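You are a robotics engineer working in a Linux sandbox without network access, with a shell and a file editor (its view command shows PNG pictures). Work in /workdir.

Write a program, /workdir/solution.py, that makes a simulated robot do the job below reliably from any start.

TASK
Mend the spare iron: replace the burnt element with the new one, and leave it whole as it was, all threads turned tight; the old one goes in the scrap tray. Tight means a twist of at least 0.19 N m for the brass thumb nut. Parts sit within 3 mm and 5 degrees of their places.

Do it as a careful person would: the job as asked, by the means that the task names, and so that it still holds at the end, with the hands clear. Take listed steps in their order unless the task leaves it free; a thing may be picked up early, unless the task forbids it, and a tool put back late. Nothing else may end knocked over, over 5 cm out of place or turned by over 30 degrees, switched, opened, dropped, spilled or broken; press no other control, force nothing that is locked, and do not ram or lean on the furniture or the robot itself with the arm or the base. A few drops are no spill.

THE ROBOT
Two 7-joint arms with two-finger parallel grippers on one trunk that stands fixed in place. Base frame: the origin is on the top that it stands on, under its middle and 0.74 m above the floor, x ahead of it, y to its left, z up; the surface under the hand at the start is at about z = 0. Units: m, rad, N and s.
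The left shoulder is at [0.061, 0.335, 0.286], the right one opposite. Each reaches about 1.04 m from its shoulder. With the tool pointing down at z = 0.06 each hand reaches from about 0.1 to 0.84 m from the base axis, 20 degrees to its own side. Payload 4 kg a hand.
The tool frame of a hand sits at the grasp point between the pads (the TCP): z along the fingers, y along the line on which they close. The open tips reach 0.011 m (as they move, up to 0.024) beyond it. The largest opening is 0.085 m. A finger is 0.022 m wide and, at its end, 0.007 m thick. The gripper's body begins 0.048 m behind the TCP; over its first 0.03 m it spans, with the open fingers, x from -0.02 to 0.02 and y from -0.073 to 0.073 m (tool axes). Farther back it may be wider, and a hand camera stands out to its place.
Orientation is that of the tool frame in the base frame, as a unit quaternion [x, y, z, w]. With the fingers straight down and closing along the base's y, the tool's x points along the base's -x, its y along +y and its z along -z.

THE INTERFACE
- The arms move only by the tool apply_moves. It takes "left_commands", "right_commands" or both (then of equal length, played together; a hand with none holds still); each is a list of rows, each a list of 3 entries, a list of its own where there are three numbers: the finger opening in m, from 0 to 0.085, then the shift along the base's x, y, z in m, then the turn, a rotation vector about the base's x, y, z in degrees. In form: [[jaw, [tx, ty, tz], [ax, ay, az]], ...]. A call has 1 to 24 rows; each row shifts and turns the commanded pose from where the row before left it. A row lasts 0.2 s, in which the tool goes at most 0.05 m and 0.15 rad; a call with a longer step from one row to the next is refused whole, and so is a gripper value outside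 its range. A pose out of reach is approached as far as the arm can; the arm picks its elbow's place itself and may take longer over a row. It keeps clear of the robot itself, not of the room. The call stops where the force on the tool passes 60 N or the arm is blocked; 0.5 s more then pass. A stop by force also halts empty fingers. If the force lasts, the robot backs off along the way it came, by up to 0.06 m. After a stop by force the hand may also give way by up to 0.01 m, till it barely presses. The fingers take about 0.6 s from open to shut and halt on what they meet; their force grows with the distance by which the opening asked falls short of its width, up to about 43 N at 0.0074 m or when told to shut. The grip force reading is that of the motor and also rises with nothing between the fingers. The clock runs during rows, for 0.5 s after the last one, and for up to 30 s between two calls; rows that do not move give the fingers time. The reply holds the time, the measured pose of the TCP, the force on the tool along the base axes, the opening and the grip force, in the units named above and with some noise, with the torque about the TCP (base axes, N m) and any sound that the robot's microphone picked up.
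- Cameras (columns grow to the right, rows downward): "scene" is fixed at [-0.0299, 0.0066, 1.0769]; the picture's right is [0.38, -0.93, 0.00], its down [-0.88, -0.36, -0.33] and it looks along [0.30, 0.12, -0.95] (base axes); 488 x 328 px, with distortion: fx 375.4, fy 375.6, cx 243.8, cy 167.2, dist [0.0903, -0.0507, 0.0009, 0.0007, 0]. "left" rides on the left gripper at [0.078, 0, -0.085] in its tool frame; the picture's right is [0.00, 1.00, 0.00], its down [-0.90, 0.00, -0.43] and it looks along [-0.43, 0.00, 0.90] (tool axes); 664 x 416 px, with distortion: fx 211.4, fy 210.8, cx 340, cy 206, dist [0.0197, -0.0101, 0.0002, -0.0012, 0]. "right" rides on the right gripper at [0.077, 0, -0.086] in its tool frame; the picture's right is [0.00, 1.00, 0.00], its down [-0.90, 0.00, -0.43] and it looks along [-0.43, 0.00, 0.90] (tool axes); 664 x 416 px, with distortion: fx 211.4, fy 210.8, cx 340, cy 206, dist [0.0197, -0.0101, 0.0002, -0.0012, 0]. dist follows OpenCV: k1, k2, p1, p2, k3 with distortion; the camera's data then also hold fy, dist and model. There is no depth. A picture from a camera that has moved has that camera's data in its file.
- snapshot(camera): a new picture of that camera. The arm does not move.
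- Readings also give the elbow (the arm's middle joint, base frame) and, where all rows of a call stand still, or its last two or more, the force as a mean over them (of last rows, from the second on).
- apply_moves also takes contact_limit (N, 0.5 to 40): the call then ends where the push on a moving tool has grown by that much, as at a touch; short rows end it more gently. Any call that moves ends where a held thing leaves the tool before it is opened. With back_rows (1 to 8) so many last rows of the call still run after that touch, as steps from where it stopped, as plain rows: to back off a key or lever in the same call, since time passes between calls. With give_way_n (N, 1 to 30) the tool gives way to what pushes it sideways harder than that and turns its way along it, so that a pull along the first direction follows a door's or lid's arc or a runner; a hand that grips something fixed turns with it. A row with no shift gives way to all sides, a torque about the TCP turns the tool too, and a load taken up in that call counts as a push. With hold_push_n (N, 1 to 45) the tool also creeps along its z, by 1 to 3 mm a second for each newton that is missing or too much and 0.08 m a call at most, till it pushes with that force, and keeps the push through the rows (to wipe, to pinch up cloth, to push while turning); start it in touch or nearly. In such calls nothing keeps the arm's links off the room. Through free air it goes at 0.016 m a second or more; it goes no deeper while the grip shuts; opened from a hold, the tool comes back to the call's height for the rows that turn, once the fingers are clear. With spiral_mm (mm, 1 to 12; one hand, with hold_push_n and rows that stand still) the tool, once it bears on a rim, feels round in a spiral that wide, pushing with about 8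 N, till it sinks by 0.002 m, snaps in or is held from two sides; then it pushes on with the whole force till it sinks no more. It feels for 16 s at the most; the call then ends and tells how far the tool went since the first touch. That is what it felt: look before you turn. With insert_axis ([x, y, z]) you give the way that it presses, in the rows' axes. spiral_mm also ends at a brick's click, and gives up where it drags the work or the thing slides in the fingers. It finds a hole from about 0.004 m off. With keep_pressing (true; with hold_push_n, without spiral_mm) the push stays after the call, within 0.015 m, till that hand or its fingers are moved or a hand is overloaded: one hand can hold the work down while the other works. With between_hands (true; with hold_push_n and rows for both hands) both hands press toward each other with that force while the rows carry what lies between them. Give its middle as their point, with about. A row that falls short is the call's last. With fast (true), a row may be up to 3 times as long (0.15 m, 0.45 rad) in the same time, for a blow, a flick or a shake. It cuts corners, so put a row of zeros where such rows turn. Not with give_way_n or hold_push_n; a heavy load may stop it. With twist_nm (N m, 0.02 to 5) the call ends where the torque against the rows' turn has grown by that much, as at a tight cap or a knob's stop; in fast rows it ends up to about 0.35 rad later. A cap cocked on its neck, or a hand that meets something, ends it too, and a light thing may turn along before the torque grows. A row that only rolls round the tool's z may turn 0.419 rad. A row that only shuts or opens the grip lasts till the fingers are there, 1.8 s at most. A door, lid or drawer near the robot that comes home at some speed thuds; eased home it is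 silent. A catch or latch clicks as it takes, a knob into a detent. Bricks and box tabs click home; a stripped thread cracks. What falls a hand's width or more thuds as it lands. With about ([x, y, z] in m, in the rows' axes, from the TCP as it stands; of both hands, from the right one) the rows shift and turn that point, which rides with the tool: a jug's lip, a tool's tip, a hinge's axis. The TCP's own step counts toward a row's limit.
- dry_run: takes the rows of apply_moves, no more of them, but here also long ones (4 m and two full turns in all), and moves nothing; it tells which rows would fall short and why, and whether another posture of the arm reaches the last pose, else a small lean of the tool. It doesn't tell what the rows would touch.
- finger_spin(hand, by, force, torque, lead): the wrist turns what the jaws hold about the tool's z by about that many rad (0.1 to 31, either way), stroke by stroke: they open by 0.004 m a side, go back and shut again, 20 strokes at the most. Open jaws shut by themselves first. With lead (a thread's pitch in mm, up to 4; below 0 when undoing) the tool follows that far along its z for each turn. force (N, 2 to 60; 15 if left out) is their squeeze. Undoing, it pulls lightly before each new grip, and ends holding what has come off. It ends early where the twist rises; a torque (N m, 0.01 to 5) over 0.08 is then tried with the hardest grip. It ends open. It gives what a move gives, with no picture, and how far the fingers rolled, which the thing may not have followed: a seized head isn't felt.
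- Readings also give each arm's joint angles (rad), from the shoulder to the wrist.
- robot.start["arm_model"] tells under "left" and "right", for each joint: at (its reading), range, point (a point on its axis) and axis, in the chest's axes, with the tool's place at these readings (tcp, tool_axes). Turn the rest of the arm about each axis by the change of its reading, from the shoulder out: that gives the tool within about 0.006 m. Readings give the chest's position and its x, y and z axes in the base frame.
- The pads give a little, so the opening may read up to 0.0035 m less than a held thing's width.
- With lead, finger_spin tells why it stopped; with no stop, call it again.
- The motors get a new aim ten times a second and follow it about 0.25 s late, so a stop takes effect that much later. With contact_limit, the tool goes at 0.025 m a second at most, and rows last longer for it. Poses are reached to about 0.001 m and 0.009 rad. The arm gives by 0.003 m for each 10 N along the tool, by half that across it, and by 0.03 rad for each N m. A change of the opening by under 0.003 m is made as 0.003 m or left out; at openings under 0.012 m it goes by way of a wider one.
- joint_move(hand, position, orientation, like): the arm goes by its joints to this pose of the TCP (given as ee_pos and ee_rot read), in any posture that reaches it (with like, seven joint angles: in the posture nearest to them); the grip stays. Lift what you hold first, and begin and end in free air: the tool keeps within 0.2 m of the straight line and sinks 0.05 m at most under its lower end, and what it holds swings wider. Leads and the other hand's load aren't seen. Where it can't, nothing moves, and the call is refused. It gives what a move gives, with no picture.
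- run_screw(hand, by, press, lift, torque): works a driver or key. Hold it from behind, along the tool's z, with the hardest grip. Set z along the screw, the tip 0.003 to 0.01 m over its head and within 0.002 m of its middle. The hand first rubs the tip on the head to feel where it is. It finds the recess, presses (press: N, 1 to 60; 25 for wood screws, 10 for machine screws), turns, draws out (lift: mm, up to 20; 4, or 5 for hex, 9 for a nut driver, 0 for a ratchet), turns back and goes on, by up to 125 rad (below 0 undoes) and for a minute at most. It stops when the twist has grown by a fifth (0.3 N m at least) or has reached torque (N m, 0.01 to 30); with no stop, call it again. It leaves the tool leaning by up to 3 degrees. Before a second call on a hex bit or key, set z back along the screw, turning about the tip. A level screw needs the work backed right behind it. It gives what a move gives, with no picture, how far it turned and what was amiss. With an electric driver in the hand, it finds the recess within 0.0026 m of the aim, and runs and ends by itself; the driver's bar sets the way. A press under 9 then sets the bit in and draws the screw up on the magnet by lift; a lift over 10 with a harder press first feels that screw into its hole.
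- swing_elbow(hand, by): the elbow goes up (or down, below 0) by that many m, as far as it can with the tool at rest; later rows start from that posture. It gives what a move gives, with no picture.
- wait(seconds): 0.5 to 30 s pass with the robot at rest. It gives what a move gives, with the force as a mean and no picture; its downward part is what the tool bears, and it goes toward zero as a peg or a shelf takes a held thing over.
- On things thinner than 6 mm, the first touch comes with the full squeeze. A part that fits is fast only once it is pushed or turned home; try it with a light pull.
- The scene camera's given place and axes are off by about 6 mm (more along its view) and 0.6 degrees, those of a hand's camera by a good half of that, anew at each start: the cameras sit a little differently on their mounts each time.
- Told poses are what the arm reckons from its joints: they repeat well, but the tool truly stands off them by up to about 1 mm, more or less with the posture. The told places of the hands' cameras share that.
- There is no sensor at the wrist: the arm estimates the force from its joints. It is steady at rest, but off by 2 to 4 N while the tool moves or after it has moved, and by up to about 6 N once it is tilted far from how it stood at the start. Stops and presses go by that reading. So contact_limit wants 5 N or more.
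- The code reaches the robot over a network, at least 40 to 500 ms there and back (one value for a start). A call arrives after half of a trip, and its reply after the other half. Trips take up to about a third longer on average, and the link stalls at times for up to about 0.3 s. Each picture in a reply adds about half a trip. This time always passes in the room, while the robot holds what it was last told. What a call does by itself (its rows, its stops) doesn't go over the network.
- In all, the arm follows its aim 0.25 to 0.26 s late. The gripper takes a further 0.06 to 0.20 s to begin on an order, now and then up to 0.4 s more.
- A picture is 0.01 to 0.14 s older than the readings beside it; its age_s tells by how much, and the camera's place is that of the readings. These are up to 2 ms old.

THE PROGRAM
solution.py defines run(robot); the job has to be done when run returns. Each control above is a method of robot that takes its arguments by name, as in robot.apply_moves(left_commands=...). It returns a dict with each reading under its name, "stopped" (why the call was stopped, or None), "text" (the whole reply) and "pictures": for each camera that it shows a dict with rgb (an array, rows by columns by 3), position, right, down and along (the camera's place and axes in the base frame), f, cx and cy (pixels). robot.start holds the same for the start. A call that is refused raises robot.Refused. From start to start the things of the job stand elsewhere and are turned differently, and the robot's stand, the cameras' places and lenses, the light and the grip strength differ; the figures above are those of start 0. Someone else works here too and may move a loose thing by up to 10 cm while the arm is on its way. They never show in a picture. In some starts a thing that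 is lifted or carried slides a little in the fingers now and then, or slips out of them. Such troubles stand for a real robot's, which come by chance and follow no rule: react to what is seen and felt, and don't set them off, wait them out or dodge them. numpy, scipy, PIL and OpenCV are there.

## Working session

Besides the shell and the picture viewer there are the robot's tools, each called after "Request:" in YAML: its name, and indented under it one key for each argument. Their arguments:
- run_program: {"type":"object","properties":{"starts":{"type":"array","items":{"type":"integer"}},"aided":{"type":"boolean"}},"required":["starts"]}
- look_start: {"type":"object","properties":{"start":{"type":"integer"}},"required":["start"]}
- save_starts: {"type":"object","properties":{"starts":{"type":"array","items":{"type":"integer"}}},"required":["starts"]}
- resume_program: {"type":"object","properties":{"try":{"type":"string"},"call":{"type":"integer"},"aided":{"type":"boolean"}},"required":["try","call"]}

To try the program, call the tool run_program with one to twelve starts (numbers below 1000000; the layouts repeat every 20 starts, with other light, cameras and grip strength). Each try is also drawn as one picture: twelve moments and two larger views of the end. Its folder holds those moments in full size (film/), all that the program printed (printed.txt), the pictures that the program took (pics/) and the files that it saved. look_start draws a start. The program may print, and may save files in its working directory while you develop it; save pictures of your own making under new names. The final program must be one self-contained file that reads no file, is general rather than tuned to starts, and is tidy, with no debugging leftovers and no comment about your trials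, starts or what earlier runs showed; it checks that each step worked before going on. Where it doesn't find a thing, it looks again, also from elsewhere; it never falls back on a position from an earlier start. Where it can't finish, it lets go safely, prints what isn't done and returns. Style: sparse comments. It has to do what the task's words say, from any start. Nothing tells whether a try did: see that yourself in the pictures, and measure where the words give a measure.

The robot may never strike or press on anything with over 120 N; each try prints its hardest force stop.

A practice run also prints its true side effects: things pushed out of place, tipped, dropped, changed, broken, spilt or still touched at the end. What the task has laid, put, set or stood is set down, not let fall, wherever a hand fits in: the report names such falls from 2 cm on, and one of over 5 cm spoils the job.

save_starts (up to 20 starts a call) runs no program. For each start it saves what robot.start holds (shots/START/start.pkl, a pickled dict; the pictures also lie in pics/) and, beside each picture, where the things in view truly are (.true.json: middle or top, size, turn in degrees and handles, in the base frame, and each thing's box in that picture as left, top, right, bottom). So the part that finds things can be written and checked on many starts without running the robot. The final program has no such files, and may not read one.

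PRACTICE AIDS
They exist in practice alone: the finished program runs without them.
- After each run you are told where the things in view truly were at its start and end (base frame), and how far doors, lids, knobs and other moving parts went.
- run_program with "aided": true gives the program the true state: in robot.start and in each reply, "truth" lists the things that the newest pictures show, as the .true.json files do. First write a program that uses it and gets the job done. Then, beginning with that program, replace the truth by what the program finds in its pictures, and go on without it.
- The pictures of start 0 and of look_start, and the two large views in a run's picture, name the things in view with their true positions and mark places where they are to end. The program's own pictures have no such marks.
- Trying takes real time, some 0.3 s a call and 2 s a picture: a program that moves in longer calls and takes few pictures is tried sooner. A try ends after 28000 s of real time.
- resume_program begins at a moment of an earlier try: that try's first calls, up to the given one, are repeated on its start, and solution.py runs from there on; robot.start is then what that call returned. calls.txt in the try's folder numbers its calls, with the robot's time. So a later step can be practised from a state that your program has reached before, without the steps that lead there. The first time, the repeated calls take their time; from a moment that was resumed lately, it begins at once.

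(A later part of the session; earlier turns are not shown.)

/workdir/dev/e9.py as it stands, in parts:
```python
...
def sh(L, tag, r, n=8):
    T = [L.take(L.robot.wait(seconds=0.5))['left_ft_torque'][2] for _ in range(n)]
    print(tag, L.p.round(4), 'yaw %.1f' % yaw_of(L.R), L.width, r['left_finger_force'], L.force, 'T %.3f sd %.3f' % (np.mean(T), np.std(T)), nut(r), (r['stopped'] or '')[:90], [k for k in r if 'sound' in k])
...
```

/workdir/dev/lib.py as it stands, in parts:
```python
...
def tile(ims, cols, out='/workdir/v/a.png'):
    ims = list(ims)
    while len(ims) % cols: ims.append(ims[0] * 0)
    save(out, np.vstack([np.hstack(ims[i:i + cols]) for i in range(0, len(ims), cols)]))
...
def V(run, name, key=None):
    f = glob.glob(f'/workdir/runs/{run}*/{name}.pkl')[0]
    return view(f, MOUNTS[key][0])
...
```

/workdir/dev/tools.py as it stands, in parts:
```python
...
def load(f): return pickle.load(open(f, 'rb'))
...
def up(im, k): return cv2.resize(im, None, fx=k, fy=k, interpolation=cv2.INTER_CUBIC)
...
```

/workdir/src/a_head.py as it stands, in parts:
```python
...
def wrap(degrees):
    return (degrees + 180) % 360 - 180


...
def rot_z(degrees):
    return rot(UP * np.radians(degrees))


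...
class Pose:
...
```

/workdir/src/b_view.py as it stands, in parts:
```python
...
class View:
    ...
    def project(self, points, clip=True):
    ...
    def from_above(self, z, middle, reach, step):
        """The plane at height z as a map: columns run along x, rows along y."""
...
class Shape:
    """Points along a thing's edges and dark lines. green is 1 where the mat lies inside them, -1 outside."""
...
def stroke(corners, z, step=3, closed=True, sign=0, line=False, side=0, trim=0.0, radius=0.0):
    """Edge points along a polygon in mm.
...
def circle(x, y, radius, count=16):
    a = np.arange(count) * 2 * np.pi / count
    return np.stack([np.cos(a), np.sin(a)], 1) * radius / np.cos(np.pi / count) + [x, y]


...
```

```bash
cd /workdir; cat > dev/t3.py <<'E'
exec(open('dev/lib.py').read())
L=[('003','n0','0R'),('003','n1','0R'),('003','n2','0R'),('003','n3','0R'),('003','n1L','0L'),('007','nutup','0R'),('007','nuttable','0R'),('007','nutup2','0L'),('013','above','0R'),('013','down','0R'),('013','end','0R'),('010','pl_pre','0L'),('011_start4','Rc2','4R'),('011_start2','Rc0','1R'),('011_start3','Lc0','3L')]
ims=[]
for a in L:
    v=V(*a); ns=[np.array(t['centre']) for t in v.truth if 'nut' in t['name']]
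    n=min(ns,key=lambda c:np.linalg.norm(c-v.camera.p)); u,w=v.project(n).round().astype(int)
    print(a,n,v.tool.p,round(v.tool.yaw),v.opening)
    im=np.pad(v.rgb,((50,50),(50,50),(0,0)))[w+10:w+90,u+10:u+90]; ims.append(up(im,5))
tile(ims,5)
E
python dev/t3.py
```

```text
('003', 'n0', '0R') [ 0.28  -0.008  0.064] [ 0.281 -0.009  0.151] -45 0.0405
('003', 'n1', '0R') [ 0.28  -0.008  0.064] [ 0.279 -0.009  0.082] -45 0.0405
('003', 'n2', '0R') [ 0.28  -0.008  0.064] [ 0.28  -0.007  0.083] 41 0.036
('003', 'n3', '0R') [0.287 0.158 0.063] [ 0.279 -0.009  0.081] -90 0.0Traceback (most recent call last):
  File "/workdir/dev/t3.py", line 8, in <module>
    im=np.pad(v.rgb,((50,50),(50,50),(0,0)))[w+10:w+90,u+10:u+90]; ims.append(up(im,5))
                                                                              ~~^^^^^^
  File "/workdir/dev/tools.py", line 22, in up
    def up(im, k): return cv2.resize(im, None, fx=k, fy=k, interpolation=cv2.INTER_CUBIC)
                          ~~~~~~~~~~^^^^^^^^^^^^^^^^^^^^^^^^^^^^^^^^^^^^^^^^^^^^^^^^^^^^^
cv2.error: OpenCV(4.12.0) /io/opencv/modules/imgproc/src/resize.cpp:4208: error: (-215:Assertion failed) !ssize.empty() in function 'resize'
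```

View /workdir/v/a.png

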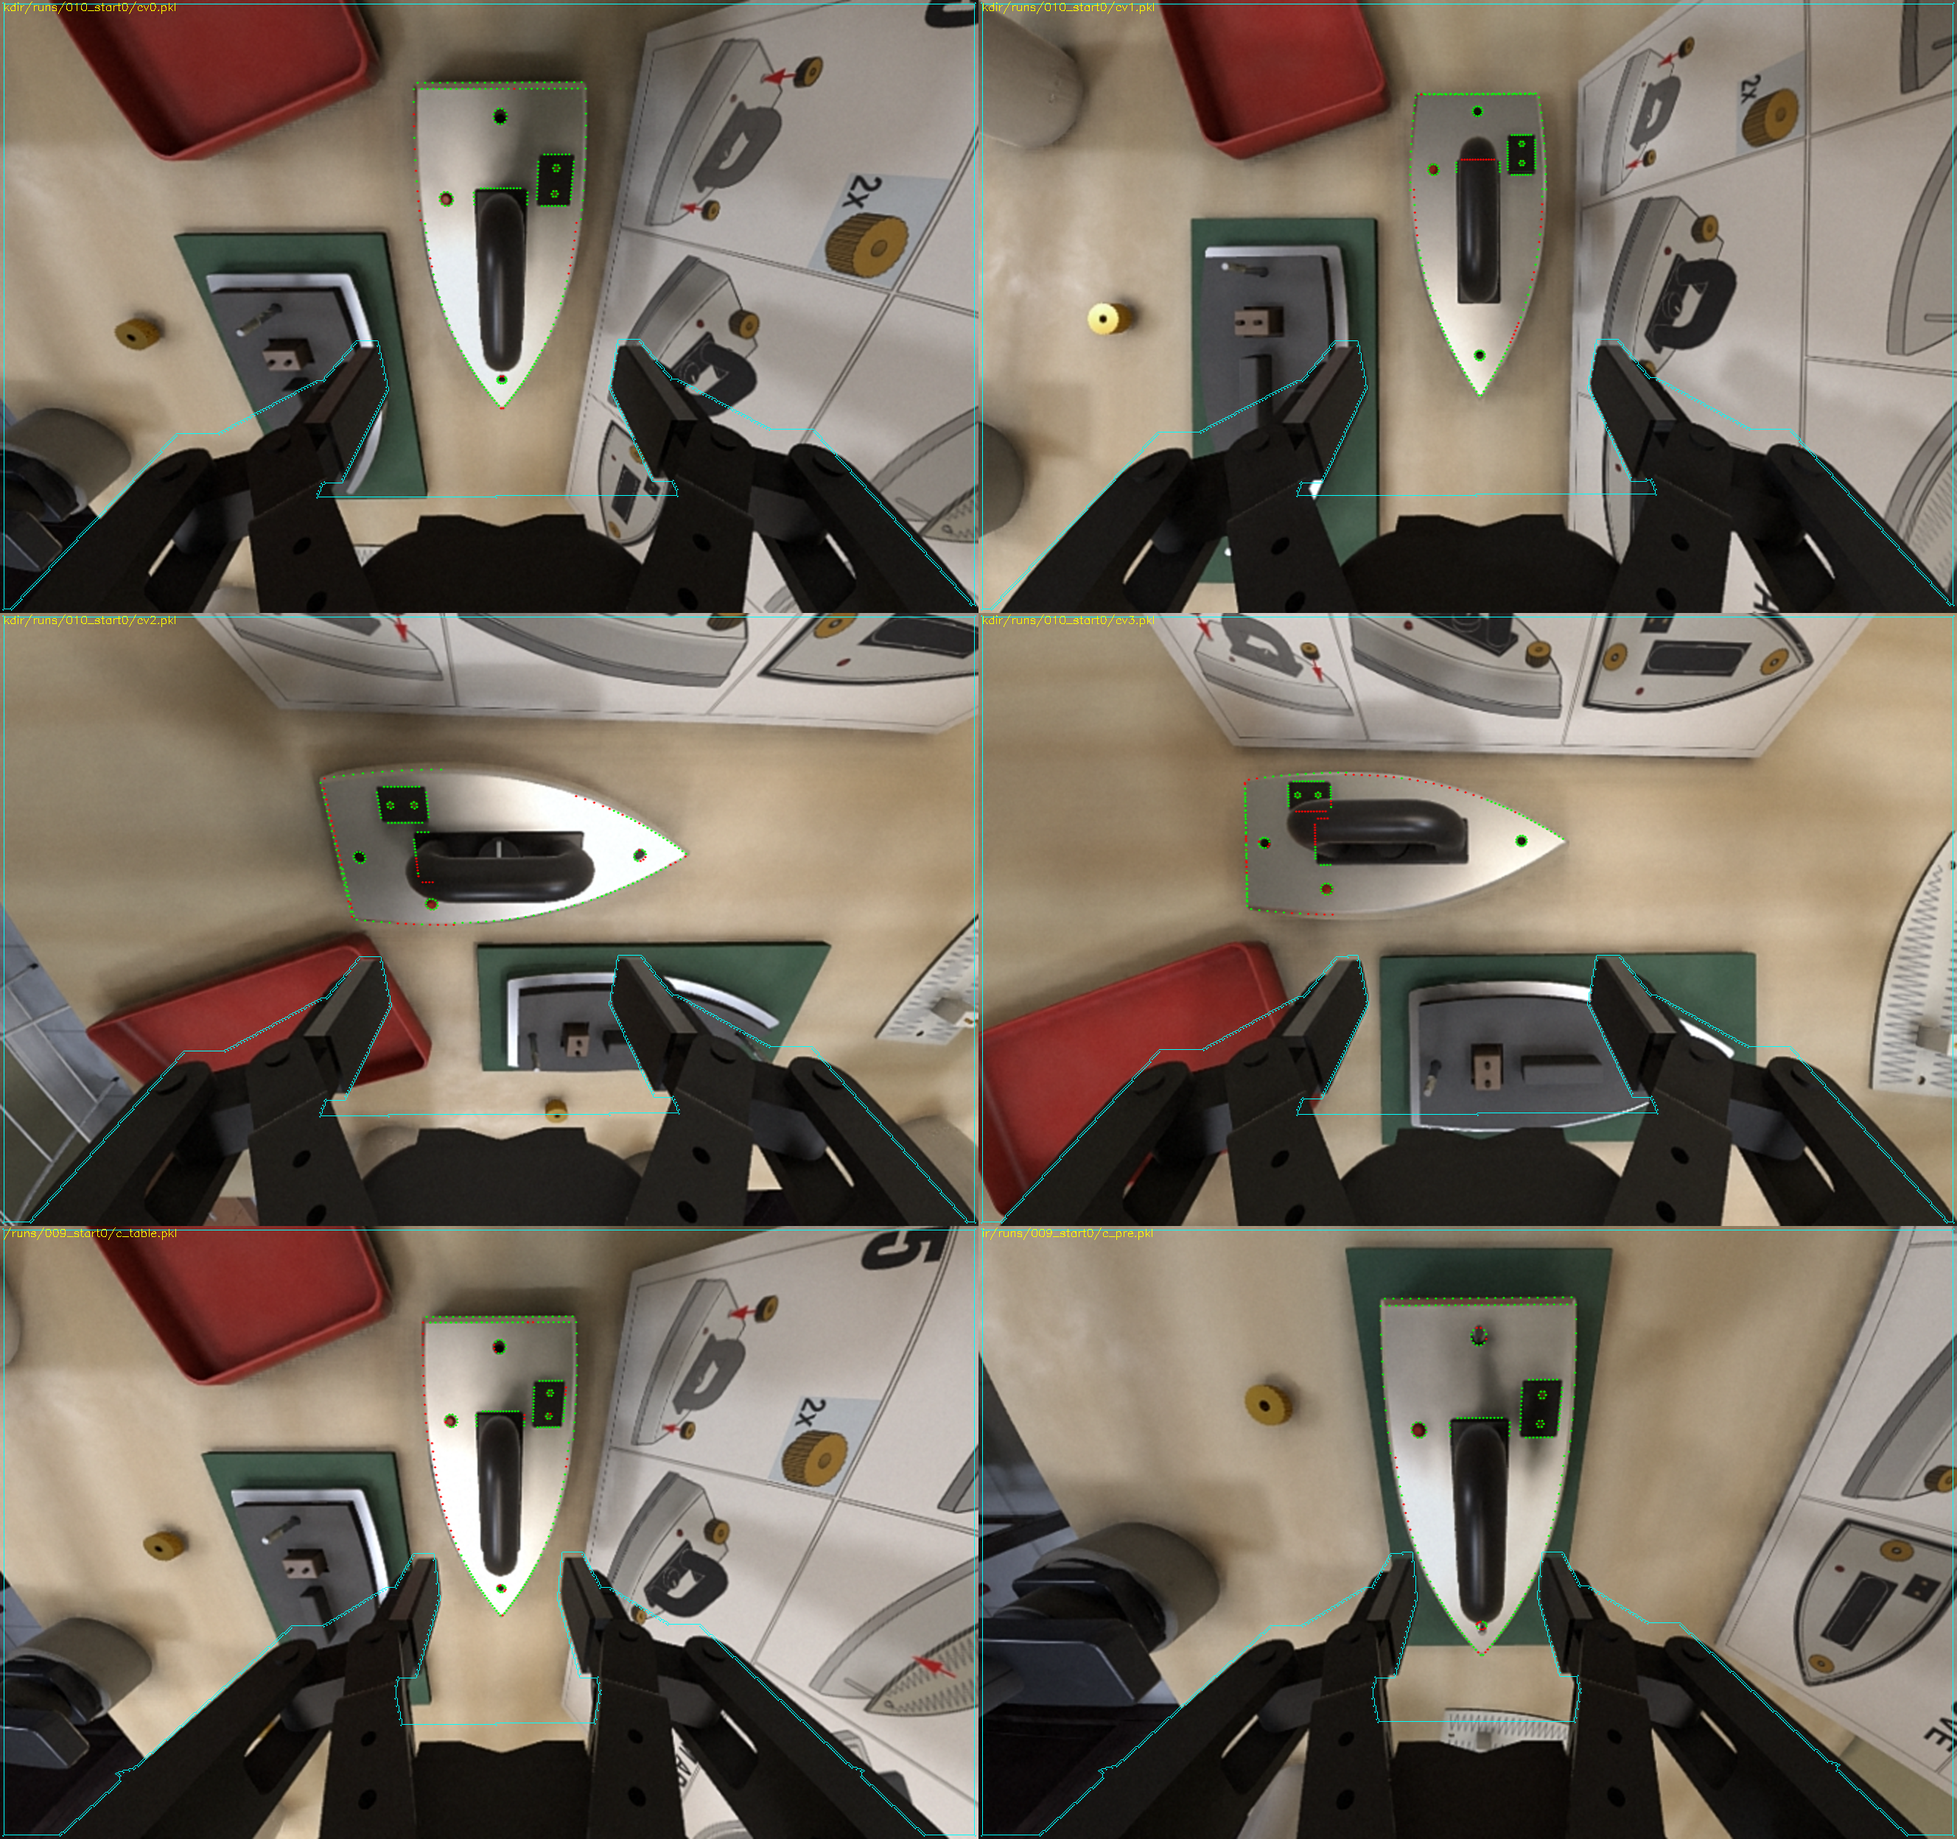

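```bash
cd /workdir; sed -i "s/('003','n3','0R'),/('010','cv1','0L'),/" dev/t3.py; python dev/t3.py
```

```text
('003', 'n0', '0R') [ 0.28  -0.008  0.064] [ 0.281 -0.009  0.151] -45 0.0405
('003', 'n1', '0R') [ 0.28  -0.008  0.064] [ 0.279 -0.009  0.082] -45 0.0405
('003', 'n2', '0R') [ 0.28  -0.008  0.064] [ 0.28  -0.007  0.083] 41 0.036
('010', 'cv1', '0L') [0.14  0.138 0.007] [0.44  0.12  0.161] -90 0.0853
('003', 'n1L', '0L') [0.28  0.173 0.064] [0.37  0.21  0.099] -120 0.0853
('007', 'nutup', '0R') [ 0.281 -0.008  0.085] [ 0.28  -0.008  0.105] -45 0.0239
('007', 'nuttable', '0R') [ 0.141 -0.118  0.007] [ 0.141 -0.118  0.077] -90 0.0407
('007', 'nutup2', '0L') [0.28  0.173 0.088] [0.28  0.173 0.101] -30 0.0239
('013', 'above', '0R') [0.279 0.174 0.085] [0.28  0.173 0.105] -90 0.0239
('013', 'down', '0R') [0.28  0.173 0.07 ] [0.28  0.172 0.089] -90 0.0239
('013', 'end', '0R') [0.279 0.173 0.068] [0.28  0.173 0.084] -90 0.0239
('010', 'pl_pre', '0L') [0.14  0.138 0.007] [0.28  0.084 0.09 ] -90 0.0304
('011_start4', 'Rc2', '4R') [ 0.28  -0.008  0.064] [0.28 0.1  0.17] 100 0.0853
('011_start2', 'Rc0', '1R') [ 0.23  -0.027  0.064] [ 0.23  -0.149  0.17 ] -90 0.0851
('011_start3', 'Lc0', '3L') [0.28  0.173 0.064] [0.28  0.051 0.169] -90 0.0853
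```

View /workdir/v/a.png

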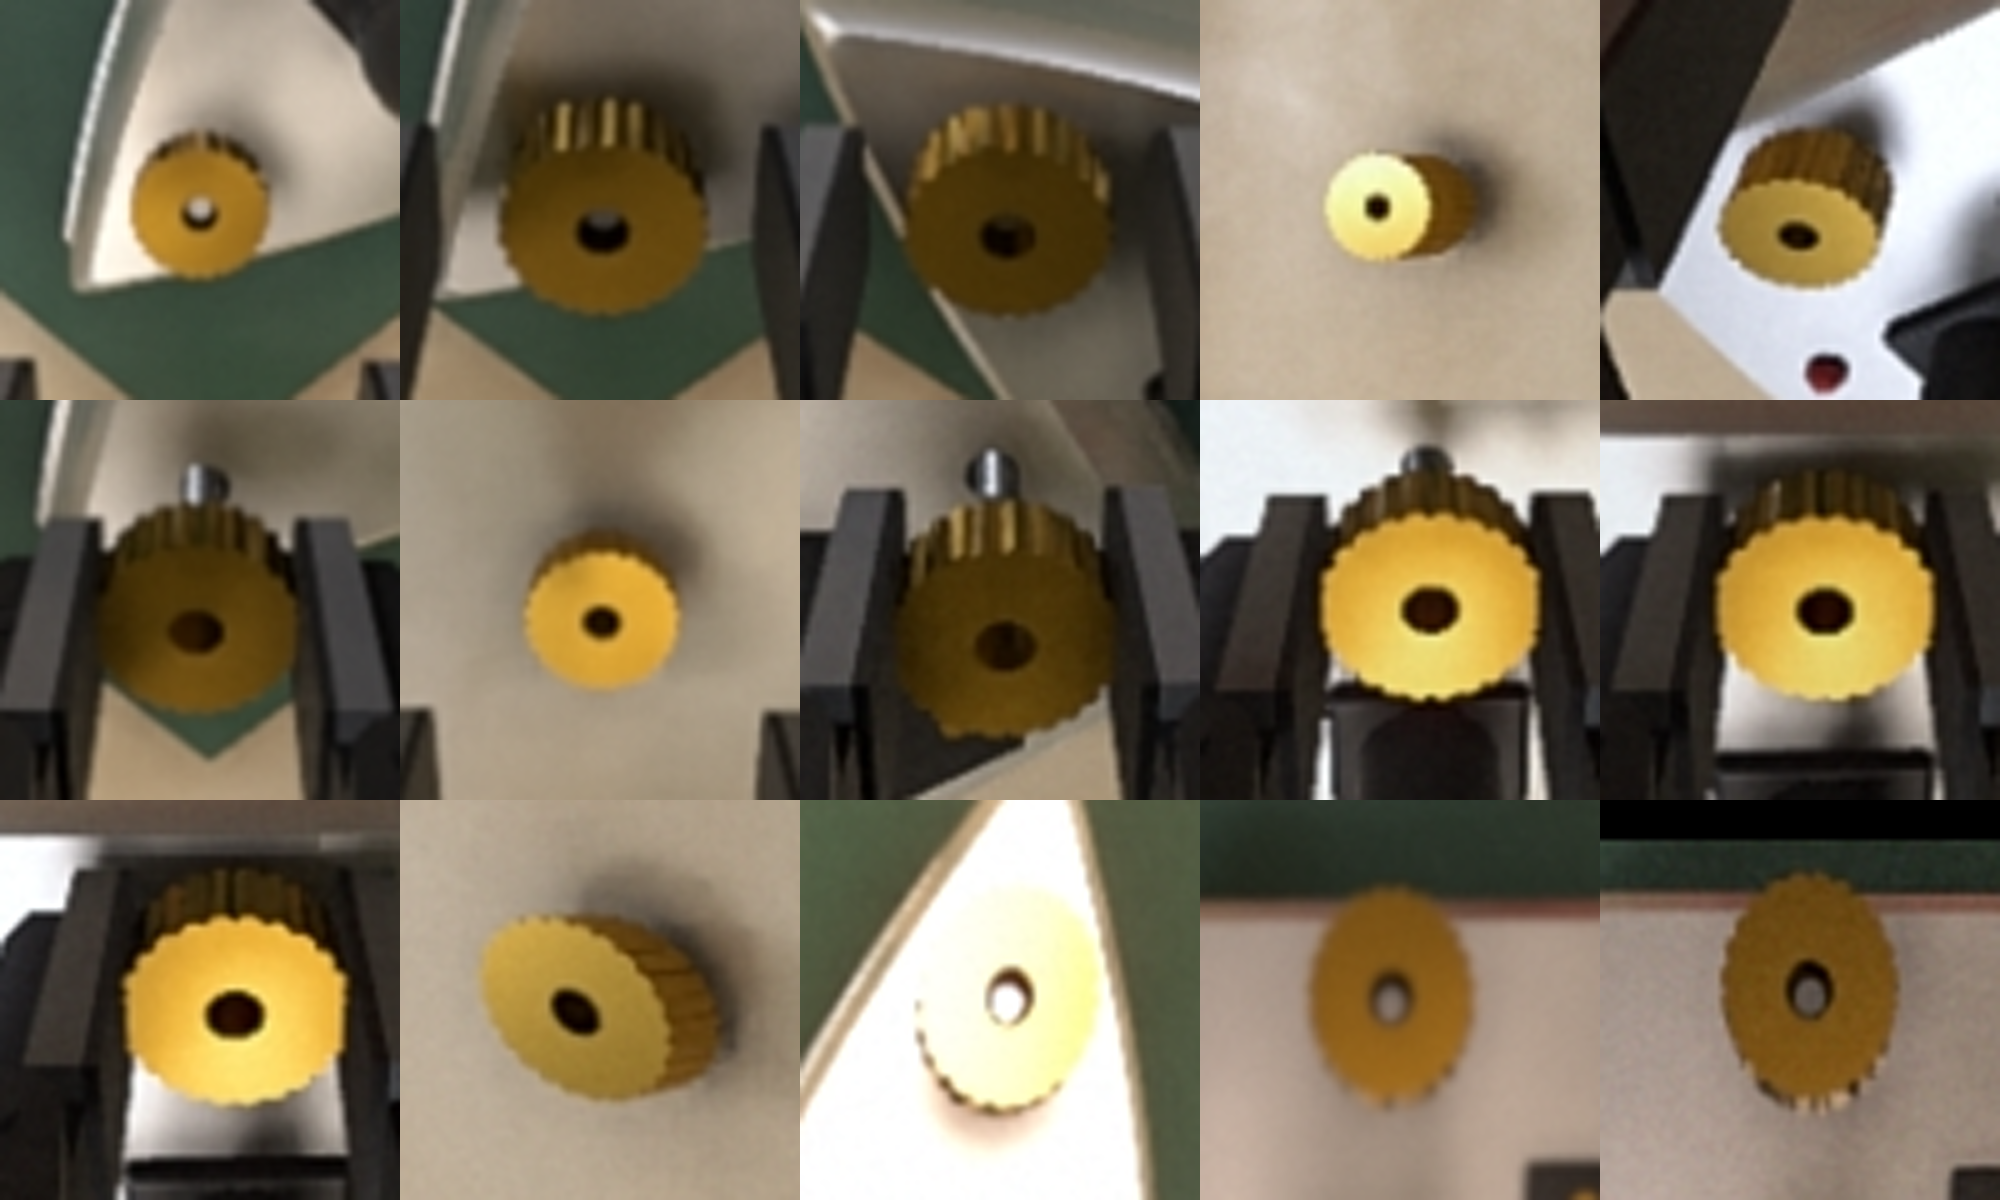

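```bash
cd /workdir; cat > src/c_parts.py <<'E'


# ---------------------------------------------------------------- the parts
# Their sizes are in mm from the heel hole, x toward the nose, z up from the underside.

SPAN = 181
HOLES = np.array([[0, 0, 0], [SPAN * MM, 0, 0]])
MAT_TOP, SOLE_TOP, STUD_TOP, TRAY_FLOOR = 0.0082, 0.0202, 0.067, 0.004
NUT_SEAT = 0.057


def half_width(x, heel, tip, half):
    widest = heel + 0.3 * (tip - heel)
    back = np.clip(widest - x, 0, None) / (widest - heel)
    front = np.clip(x - widest, 0, None) / (tip - widest)
    return half * (1 - 0.1 * back ** 2 - front ** 2.2)


def outline(heel, tip, half, cut=0):
    x = np.linspace(heel, tip - cut, 41)
    y = half_width(x, heel, tip, half)
    return list(zip(x, -y))[:-1] + list(zip(x, y))[::-1]


def sheet(z, radius, sign=0):
    return [stroke(outline(-12, 210, 47.5), z, step=4, sign=sign, side=1)] + [
        stroke(circle(x, 0, radius, 12), z, side=1) for x in (0, SPAN)]


def wires():
    k = np.arange(47)
    x = -5.07 + 4.01 * k
    y = np.where(k % 2, 7.7, half_width(x, -12, 210, 47.5) - 4.3)
    return [stroke(list(zip(x[run], side * y[run])), 3, step=5, closed=False, line=True, trim=0.25)
            for side in (1, -1) for run in (slice(7), slice(15, None))]


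def raised(corners, low, high, closed=True):
    return [stroke(corners, z, step=2, closed=closed, sign=1, side=side, trim=0.1) for z, side in ((low, -1), (high, 1))]


def rod(a, b, radius, sign=0):
    return [stroke(ends, 0, step=2, closed=False, sign=sign, radius=radius) for ends in ((a, b), (b, a))]


def cover_edges():
    top, bevel = outline(-12.4, 212, 47.5), outline(-16, 215, 51.1)
    return [stroke(top[12:-12], 36, step=4, closed=False, side=1), stroke([top[-1], top[0]], 36, closed=False),
            stroke(bevel[-14:] + bevel[:14], 31.5, step=4, closed=False, side=1),
            *raised(box(18.9, 47, 21.9, 42), 36, 38.6),
            *raised([(48, 16), (37, 16), (37, -16), (48, -16)], 36, 39, closed=False),
            stroke(circle(43, -33, 4.1, 12), 36), stroke(circle(0, 0, 3.7, 12), 36),
            *(stroke(circle(x, 32, 1.8, 6), 39.5, sign=-1) for x in (26, 40))]


def handle_edges():
    """The handle's outline as the hand that holds it sees it."""
    bend = np.array([122.5, 0, 80])
    ways = [0.01 * np.array([np.cos(a), np.sin(a), 0]) for a in np.radians(np.arange(15, 166, 15))]
    return rod((68, 0, 85), (82, 0, 85), 12.1, 1) + [
        stroke([bend - way, bend + way], 0, closed=False, sign=1, radius=12.1) for way in ways]


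class Part:
    """colour names the test that it passes inside patches, at the height face; rim is the band that fails it.

    The fingers take it round grip, their tips ending there, and find it width wide.
    """

    def __init__(self, name, shape, footprint, colour, face, patches=None, rim=8, held=None,
                 grip=(0, 0, 0), width=0, seat=0.0):
        self.name, self.shape, self.held = name, shape, held or shape
        self.footprint = np.array([(x, y, 0) for x, y in footprint]) * MM
        self.middle = (self.footprint.max(0) + self.footprint.min(0)) / 2
        self.radius = np.linalg.norm(self.footprint - self.middle, axis=1).max()
        self.colour, self.face, self.rim = colour, face * MM, rim * MM
        self.patches = [np.array([(x, y, 0) for x, y in patch]) * MM for patch in patches or [footprint]]
        self.grip, self.width, self.seat = np.array(grip) * MM, width * MM, seat


def element(name):
    bands = [[(x, side * y) for x, y in outline(-7, 190, 44)[40:] + [(-7, 8), (180, 8)]] for side in (1, -1)]
    return Part(name, Shape(*sheet(3, 3.75), *wires()), outline(-12, 210, 47.5), 'wired', 3, bands,
                grip=(37, 0, 4), width=24, seat=SOLE_TOP)


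MAT = Part('mat', Shape(stroke(box(-150, 150, -75, 75), 8.2, step=5, sign=1, side=1), green=1),
           box(-150, 150, -75, 75), 'green', 8.2, rim=15)
TRAY = Part('scrap tray', Shape(stroke(box(-135, 135, -72.5, 72.5), 28, step=5, side=1, trim=0.08)),
            box(-135, 135, -72.5, 72.5), 'red', 24, rim=15)
SOLE = Part('soleplate', Shape(stroke(outline(-21, 226, 56.6, 6), 0, step=4, sign=-1, side=1), green=-1),
            outline(-21, 226, 56.6), 'not green', 0)
STUDS = Shape(*(edge for x in (0, SPAN) for edge in rod((x, 0, 14), (x, 0, 45), 3)))
BURNT, NEW = element('burnt element'), element('new element')
PLATE = Part('pressure plate', Shape(*sheet(8, 4.1), stroke(box(25.3, 48.6, -14.6, 14.6), 8, step=2, trim=0.1)),
             outline(-12, 210, 47.5), 'dark', 8, grip=(88, 0, 10), width=12, seat=SOLE_TOP + 0.003)
COVER = Part('cover', Shape(*cover_edges(), stroke(circle(SPAN, 0, 3.7, 12), 36)), outline(-20, 223, 55.5), 'dark', 38,
             [box(19, 47, 22, 42), box(37, 143, -16, 16)], rim=14, held=Shape(*cover_edges(), *handle_edges()),
             grip=(90.3, 0, 69), width=23, seat=0.022)
NUT = Part('thumb nut', Shape(stroke(circle(0, 0, 12.15, 32), 14), stroke(circle(0, 0, 3.3, 24), 14, sign=1),
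                              stroke(circle(0, 0, 12.15, 24), 0, side=-1)),
           circle(0, 0, 12.5), 'brass', 12, rim=10, grip=(0, 0, 2), width=24, seat=NUT_SEAT)
E
cat > src/d_find.py <<'E'


# ---------------------------------------------------------------- finding things

FLAT = (4, 4, 0.01, 0.01, 0.01, 3)
FREE = (3, 3, 3, 3, 3, 3)


def colour_tests(view, image, step):
    """How well each spot of a map passes each test, from 0 to 1; colours are taken against the table's."""
    def channels(rgb):
        r, g, b = np.moveaxis(np.log(rgb.clip(0) + 12.0), -1, 0)
        return r - g, g - b, g

    def above(value, limit, blur):
        return np.clip((value - limit) / blur / 2 + 0.5, 0, 1)

    red, yellow, bright = channels(view.rgb[view.mask > 0][::7])
    wooden = (red > 0) & (red < 0.35) & (yellow > 0.08) & (yellow < 0.55) & (bright > np.percentile(bright, 35))
    table = [np.median(c[wooden]) for c in (red, yellow, bright)] if wooden.sum() > 50 else (0.15, 0.25, 5.2)
    red, yellow, bright = (c - t for c, t in zip(channels(cv2.GaussianBlur(image, (0, 0), 0.7)), table))
    grey = channels(image)[2].astype(np.float32)
    size = 2 * round(0.003 / step) + 1
    lines = cv2.morphologyEx(cv2.GaussianBlur(grey, (0, 0), 0.6), cv2.MORPH_BLACKHAT, np.ones((size, size), np.uint8))
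    lines = cv2.GaussianBlur(lines.clip(0, 0.12), (0, 0), 0.002 / step)
    green = above(-red, 0.3, 0.08)
    return {'green': green, 'not green': 1 - green, 'red': above(red, 0.4, 0.1),
            'dark': above(-bright, 0.5, 0.15) * above(-yellow, 0.1, 0.05) * (1 - green) * above(-red, -0.1, 0.05),
            'brass': above(yellow, 0.25, 0.1) * above(-red, -0.35, 0.1),
            'wired': above(lines, 0.025, 0.02),
            'bare': (abs(red) < 0.13) & (yellow > -0.11) & (yellow < 0.25) & (bright > -0.9) & (lines < 0.04)}


def stencil(part, yaw, step):
    """Weights for a map: positive over the part's patches, negative round them."""
    half = int((part.radius + part.rim) / step) + 2
    inside = np.zeros((2 * half + 1,) * 2, np.uint8)
    for patch in part.patches:
        corners = ((patch - part.middle) @ rot_z(yaw).T)[:, :2] / step + half
        cv2.fillPoly(inside, [(corners * 16).round().astype(np.int32)], 1, shift=4)
    rim = (cv2.distanceTransform(1 - inside, cv2.DIST_L2, 3) < part.rim / step) & (inside == 0)
    return (inside / inside.sum() - rim / rim.sum()).astype(np.float32) / 2


def candidates(views, part, z, middle, reach, yaws):
    """Poses within reach of middle where the colours suit the part, the likeliest first."""
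    step = 0.002 if part.radius > 0.05 else 0.001
    span = reach + part.radius + part.rim
    total, count = 0, 0
    for view in views:
        image, shown, points = view.from_above(z + part.face, middle, span, step)
        total = total + (2 * colour_tests(view, image, step)[part.colour] - 1) * shown
        count = count + shown
    evidence = (total / np.maximum(count, 1)).astype(np.float32)
    within = np.linalg.norm(points[..., :2] - middle[:2], axis=2) <= reach
    peaks = []
    for yaw in yaws:
        score = cv2.filter2D(evidence, -1, stencil(part, yaw, step), borderType=cv2.BORDER_CONSTANT) * within
        tops = np.argwhere((score > 0.15) & (score == cv2.dilate(score, np.ones((15, 15), np.uint8))))
        peaks += [(score[r, c], points[r, c], yaw) for r, c in tops]
    kept = []
    for score, point, yaw in sorted(peaks, key=lambda peak: -peak[0]):
        if all(np.linalg.norm(point - p) > 0.02 or abs(wrap(yaw - a)) > 25 for _, p, a in kept):
            kept.append((score, point, yaw))
            if len(kept) == 4:
                break
    return [(Pose([*point[:2], z], yaw=yaw) @ Pose(-part.middle), score) for score, point, yaw in kept]


def settle(views, shape, pose, spread, nudge=0.004):
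    """Fits from the pose and, unless that is plainly right, from poses round it. Returns the best fit."""
    middle = shape.points.mean(0)
    best = fit(views, shape, pose, spread)
    for x, y, yaw in ((1, 0, 0), (-1, 0, 0), (0, 1, 0), (0, -1, 0), (0, 0, 3), (0, 0, -3), (2, 0, 0), (-2, 0, 0)):
        if best[1] > 0.85:
            break
        start = pose @ Pose(middle + nudge * np.array([x, y, 0]), yaw=yaw) @ Pose(-middle)
        best = max(best, fit(views, shape, start, spread), key=lambda result: result[1])
    return best
E
cat > dev/t4.py <<'E'
exec(open('dev/lib.py').read())
import json, time
def things(st): return json.load(open(glob.glob(f'shots/{st}/pics/*scene.true.json')[0]))['things']
if sys.argv[1]=='maps':
    rows=[]
    for st,n,k in ((4,'R_park','4R'),(3,'L_park','3L'),(1,'Rc1','1R'),(8,'R_park','8R'),(7,'Lc1','7L')):
        v=V(f'011_start{st}',n,k); im,sh,P=v.from_above(0.003,np.array([.33,v.tool.p[1]*.7]),.33,.002); T=colour_tests(v,im,.002)
        g=lambda *a: (np.stack([T[x] for x in a],-1)*255*sh[...,None]).astype(np.uint8)
        rows+=[im.clip(0,255).astype(np.uint8),g('red','green','dark'),g('brass','wired','dark'),g('bare','bare','bare')]
    for run,n,k in (('010','pl_table','0L'),('010','b_pre','0L')):
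        v=V(run,n,k); im,sh,P=v.from_above(0.003,v.tool.p,.33,.002); T=colour_tests(v,im,.002)
        rows+=[im.clip(0,255).astype(np.uint8),g('red','green','dark'),g('brass','wired','dark'),g('bare','bare','bare')]
    tile(rows,4)
E
python dev/t4.py maps
```

```text
(no output)
```

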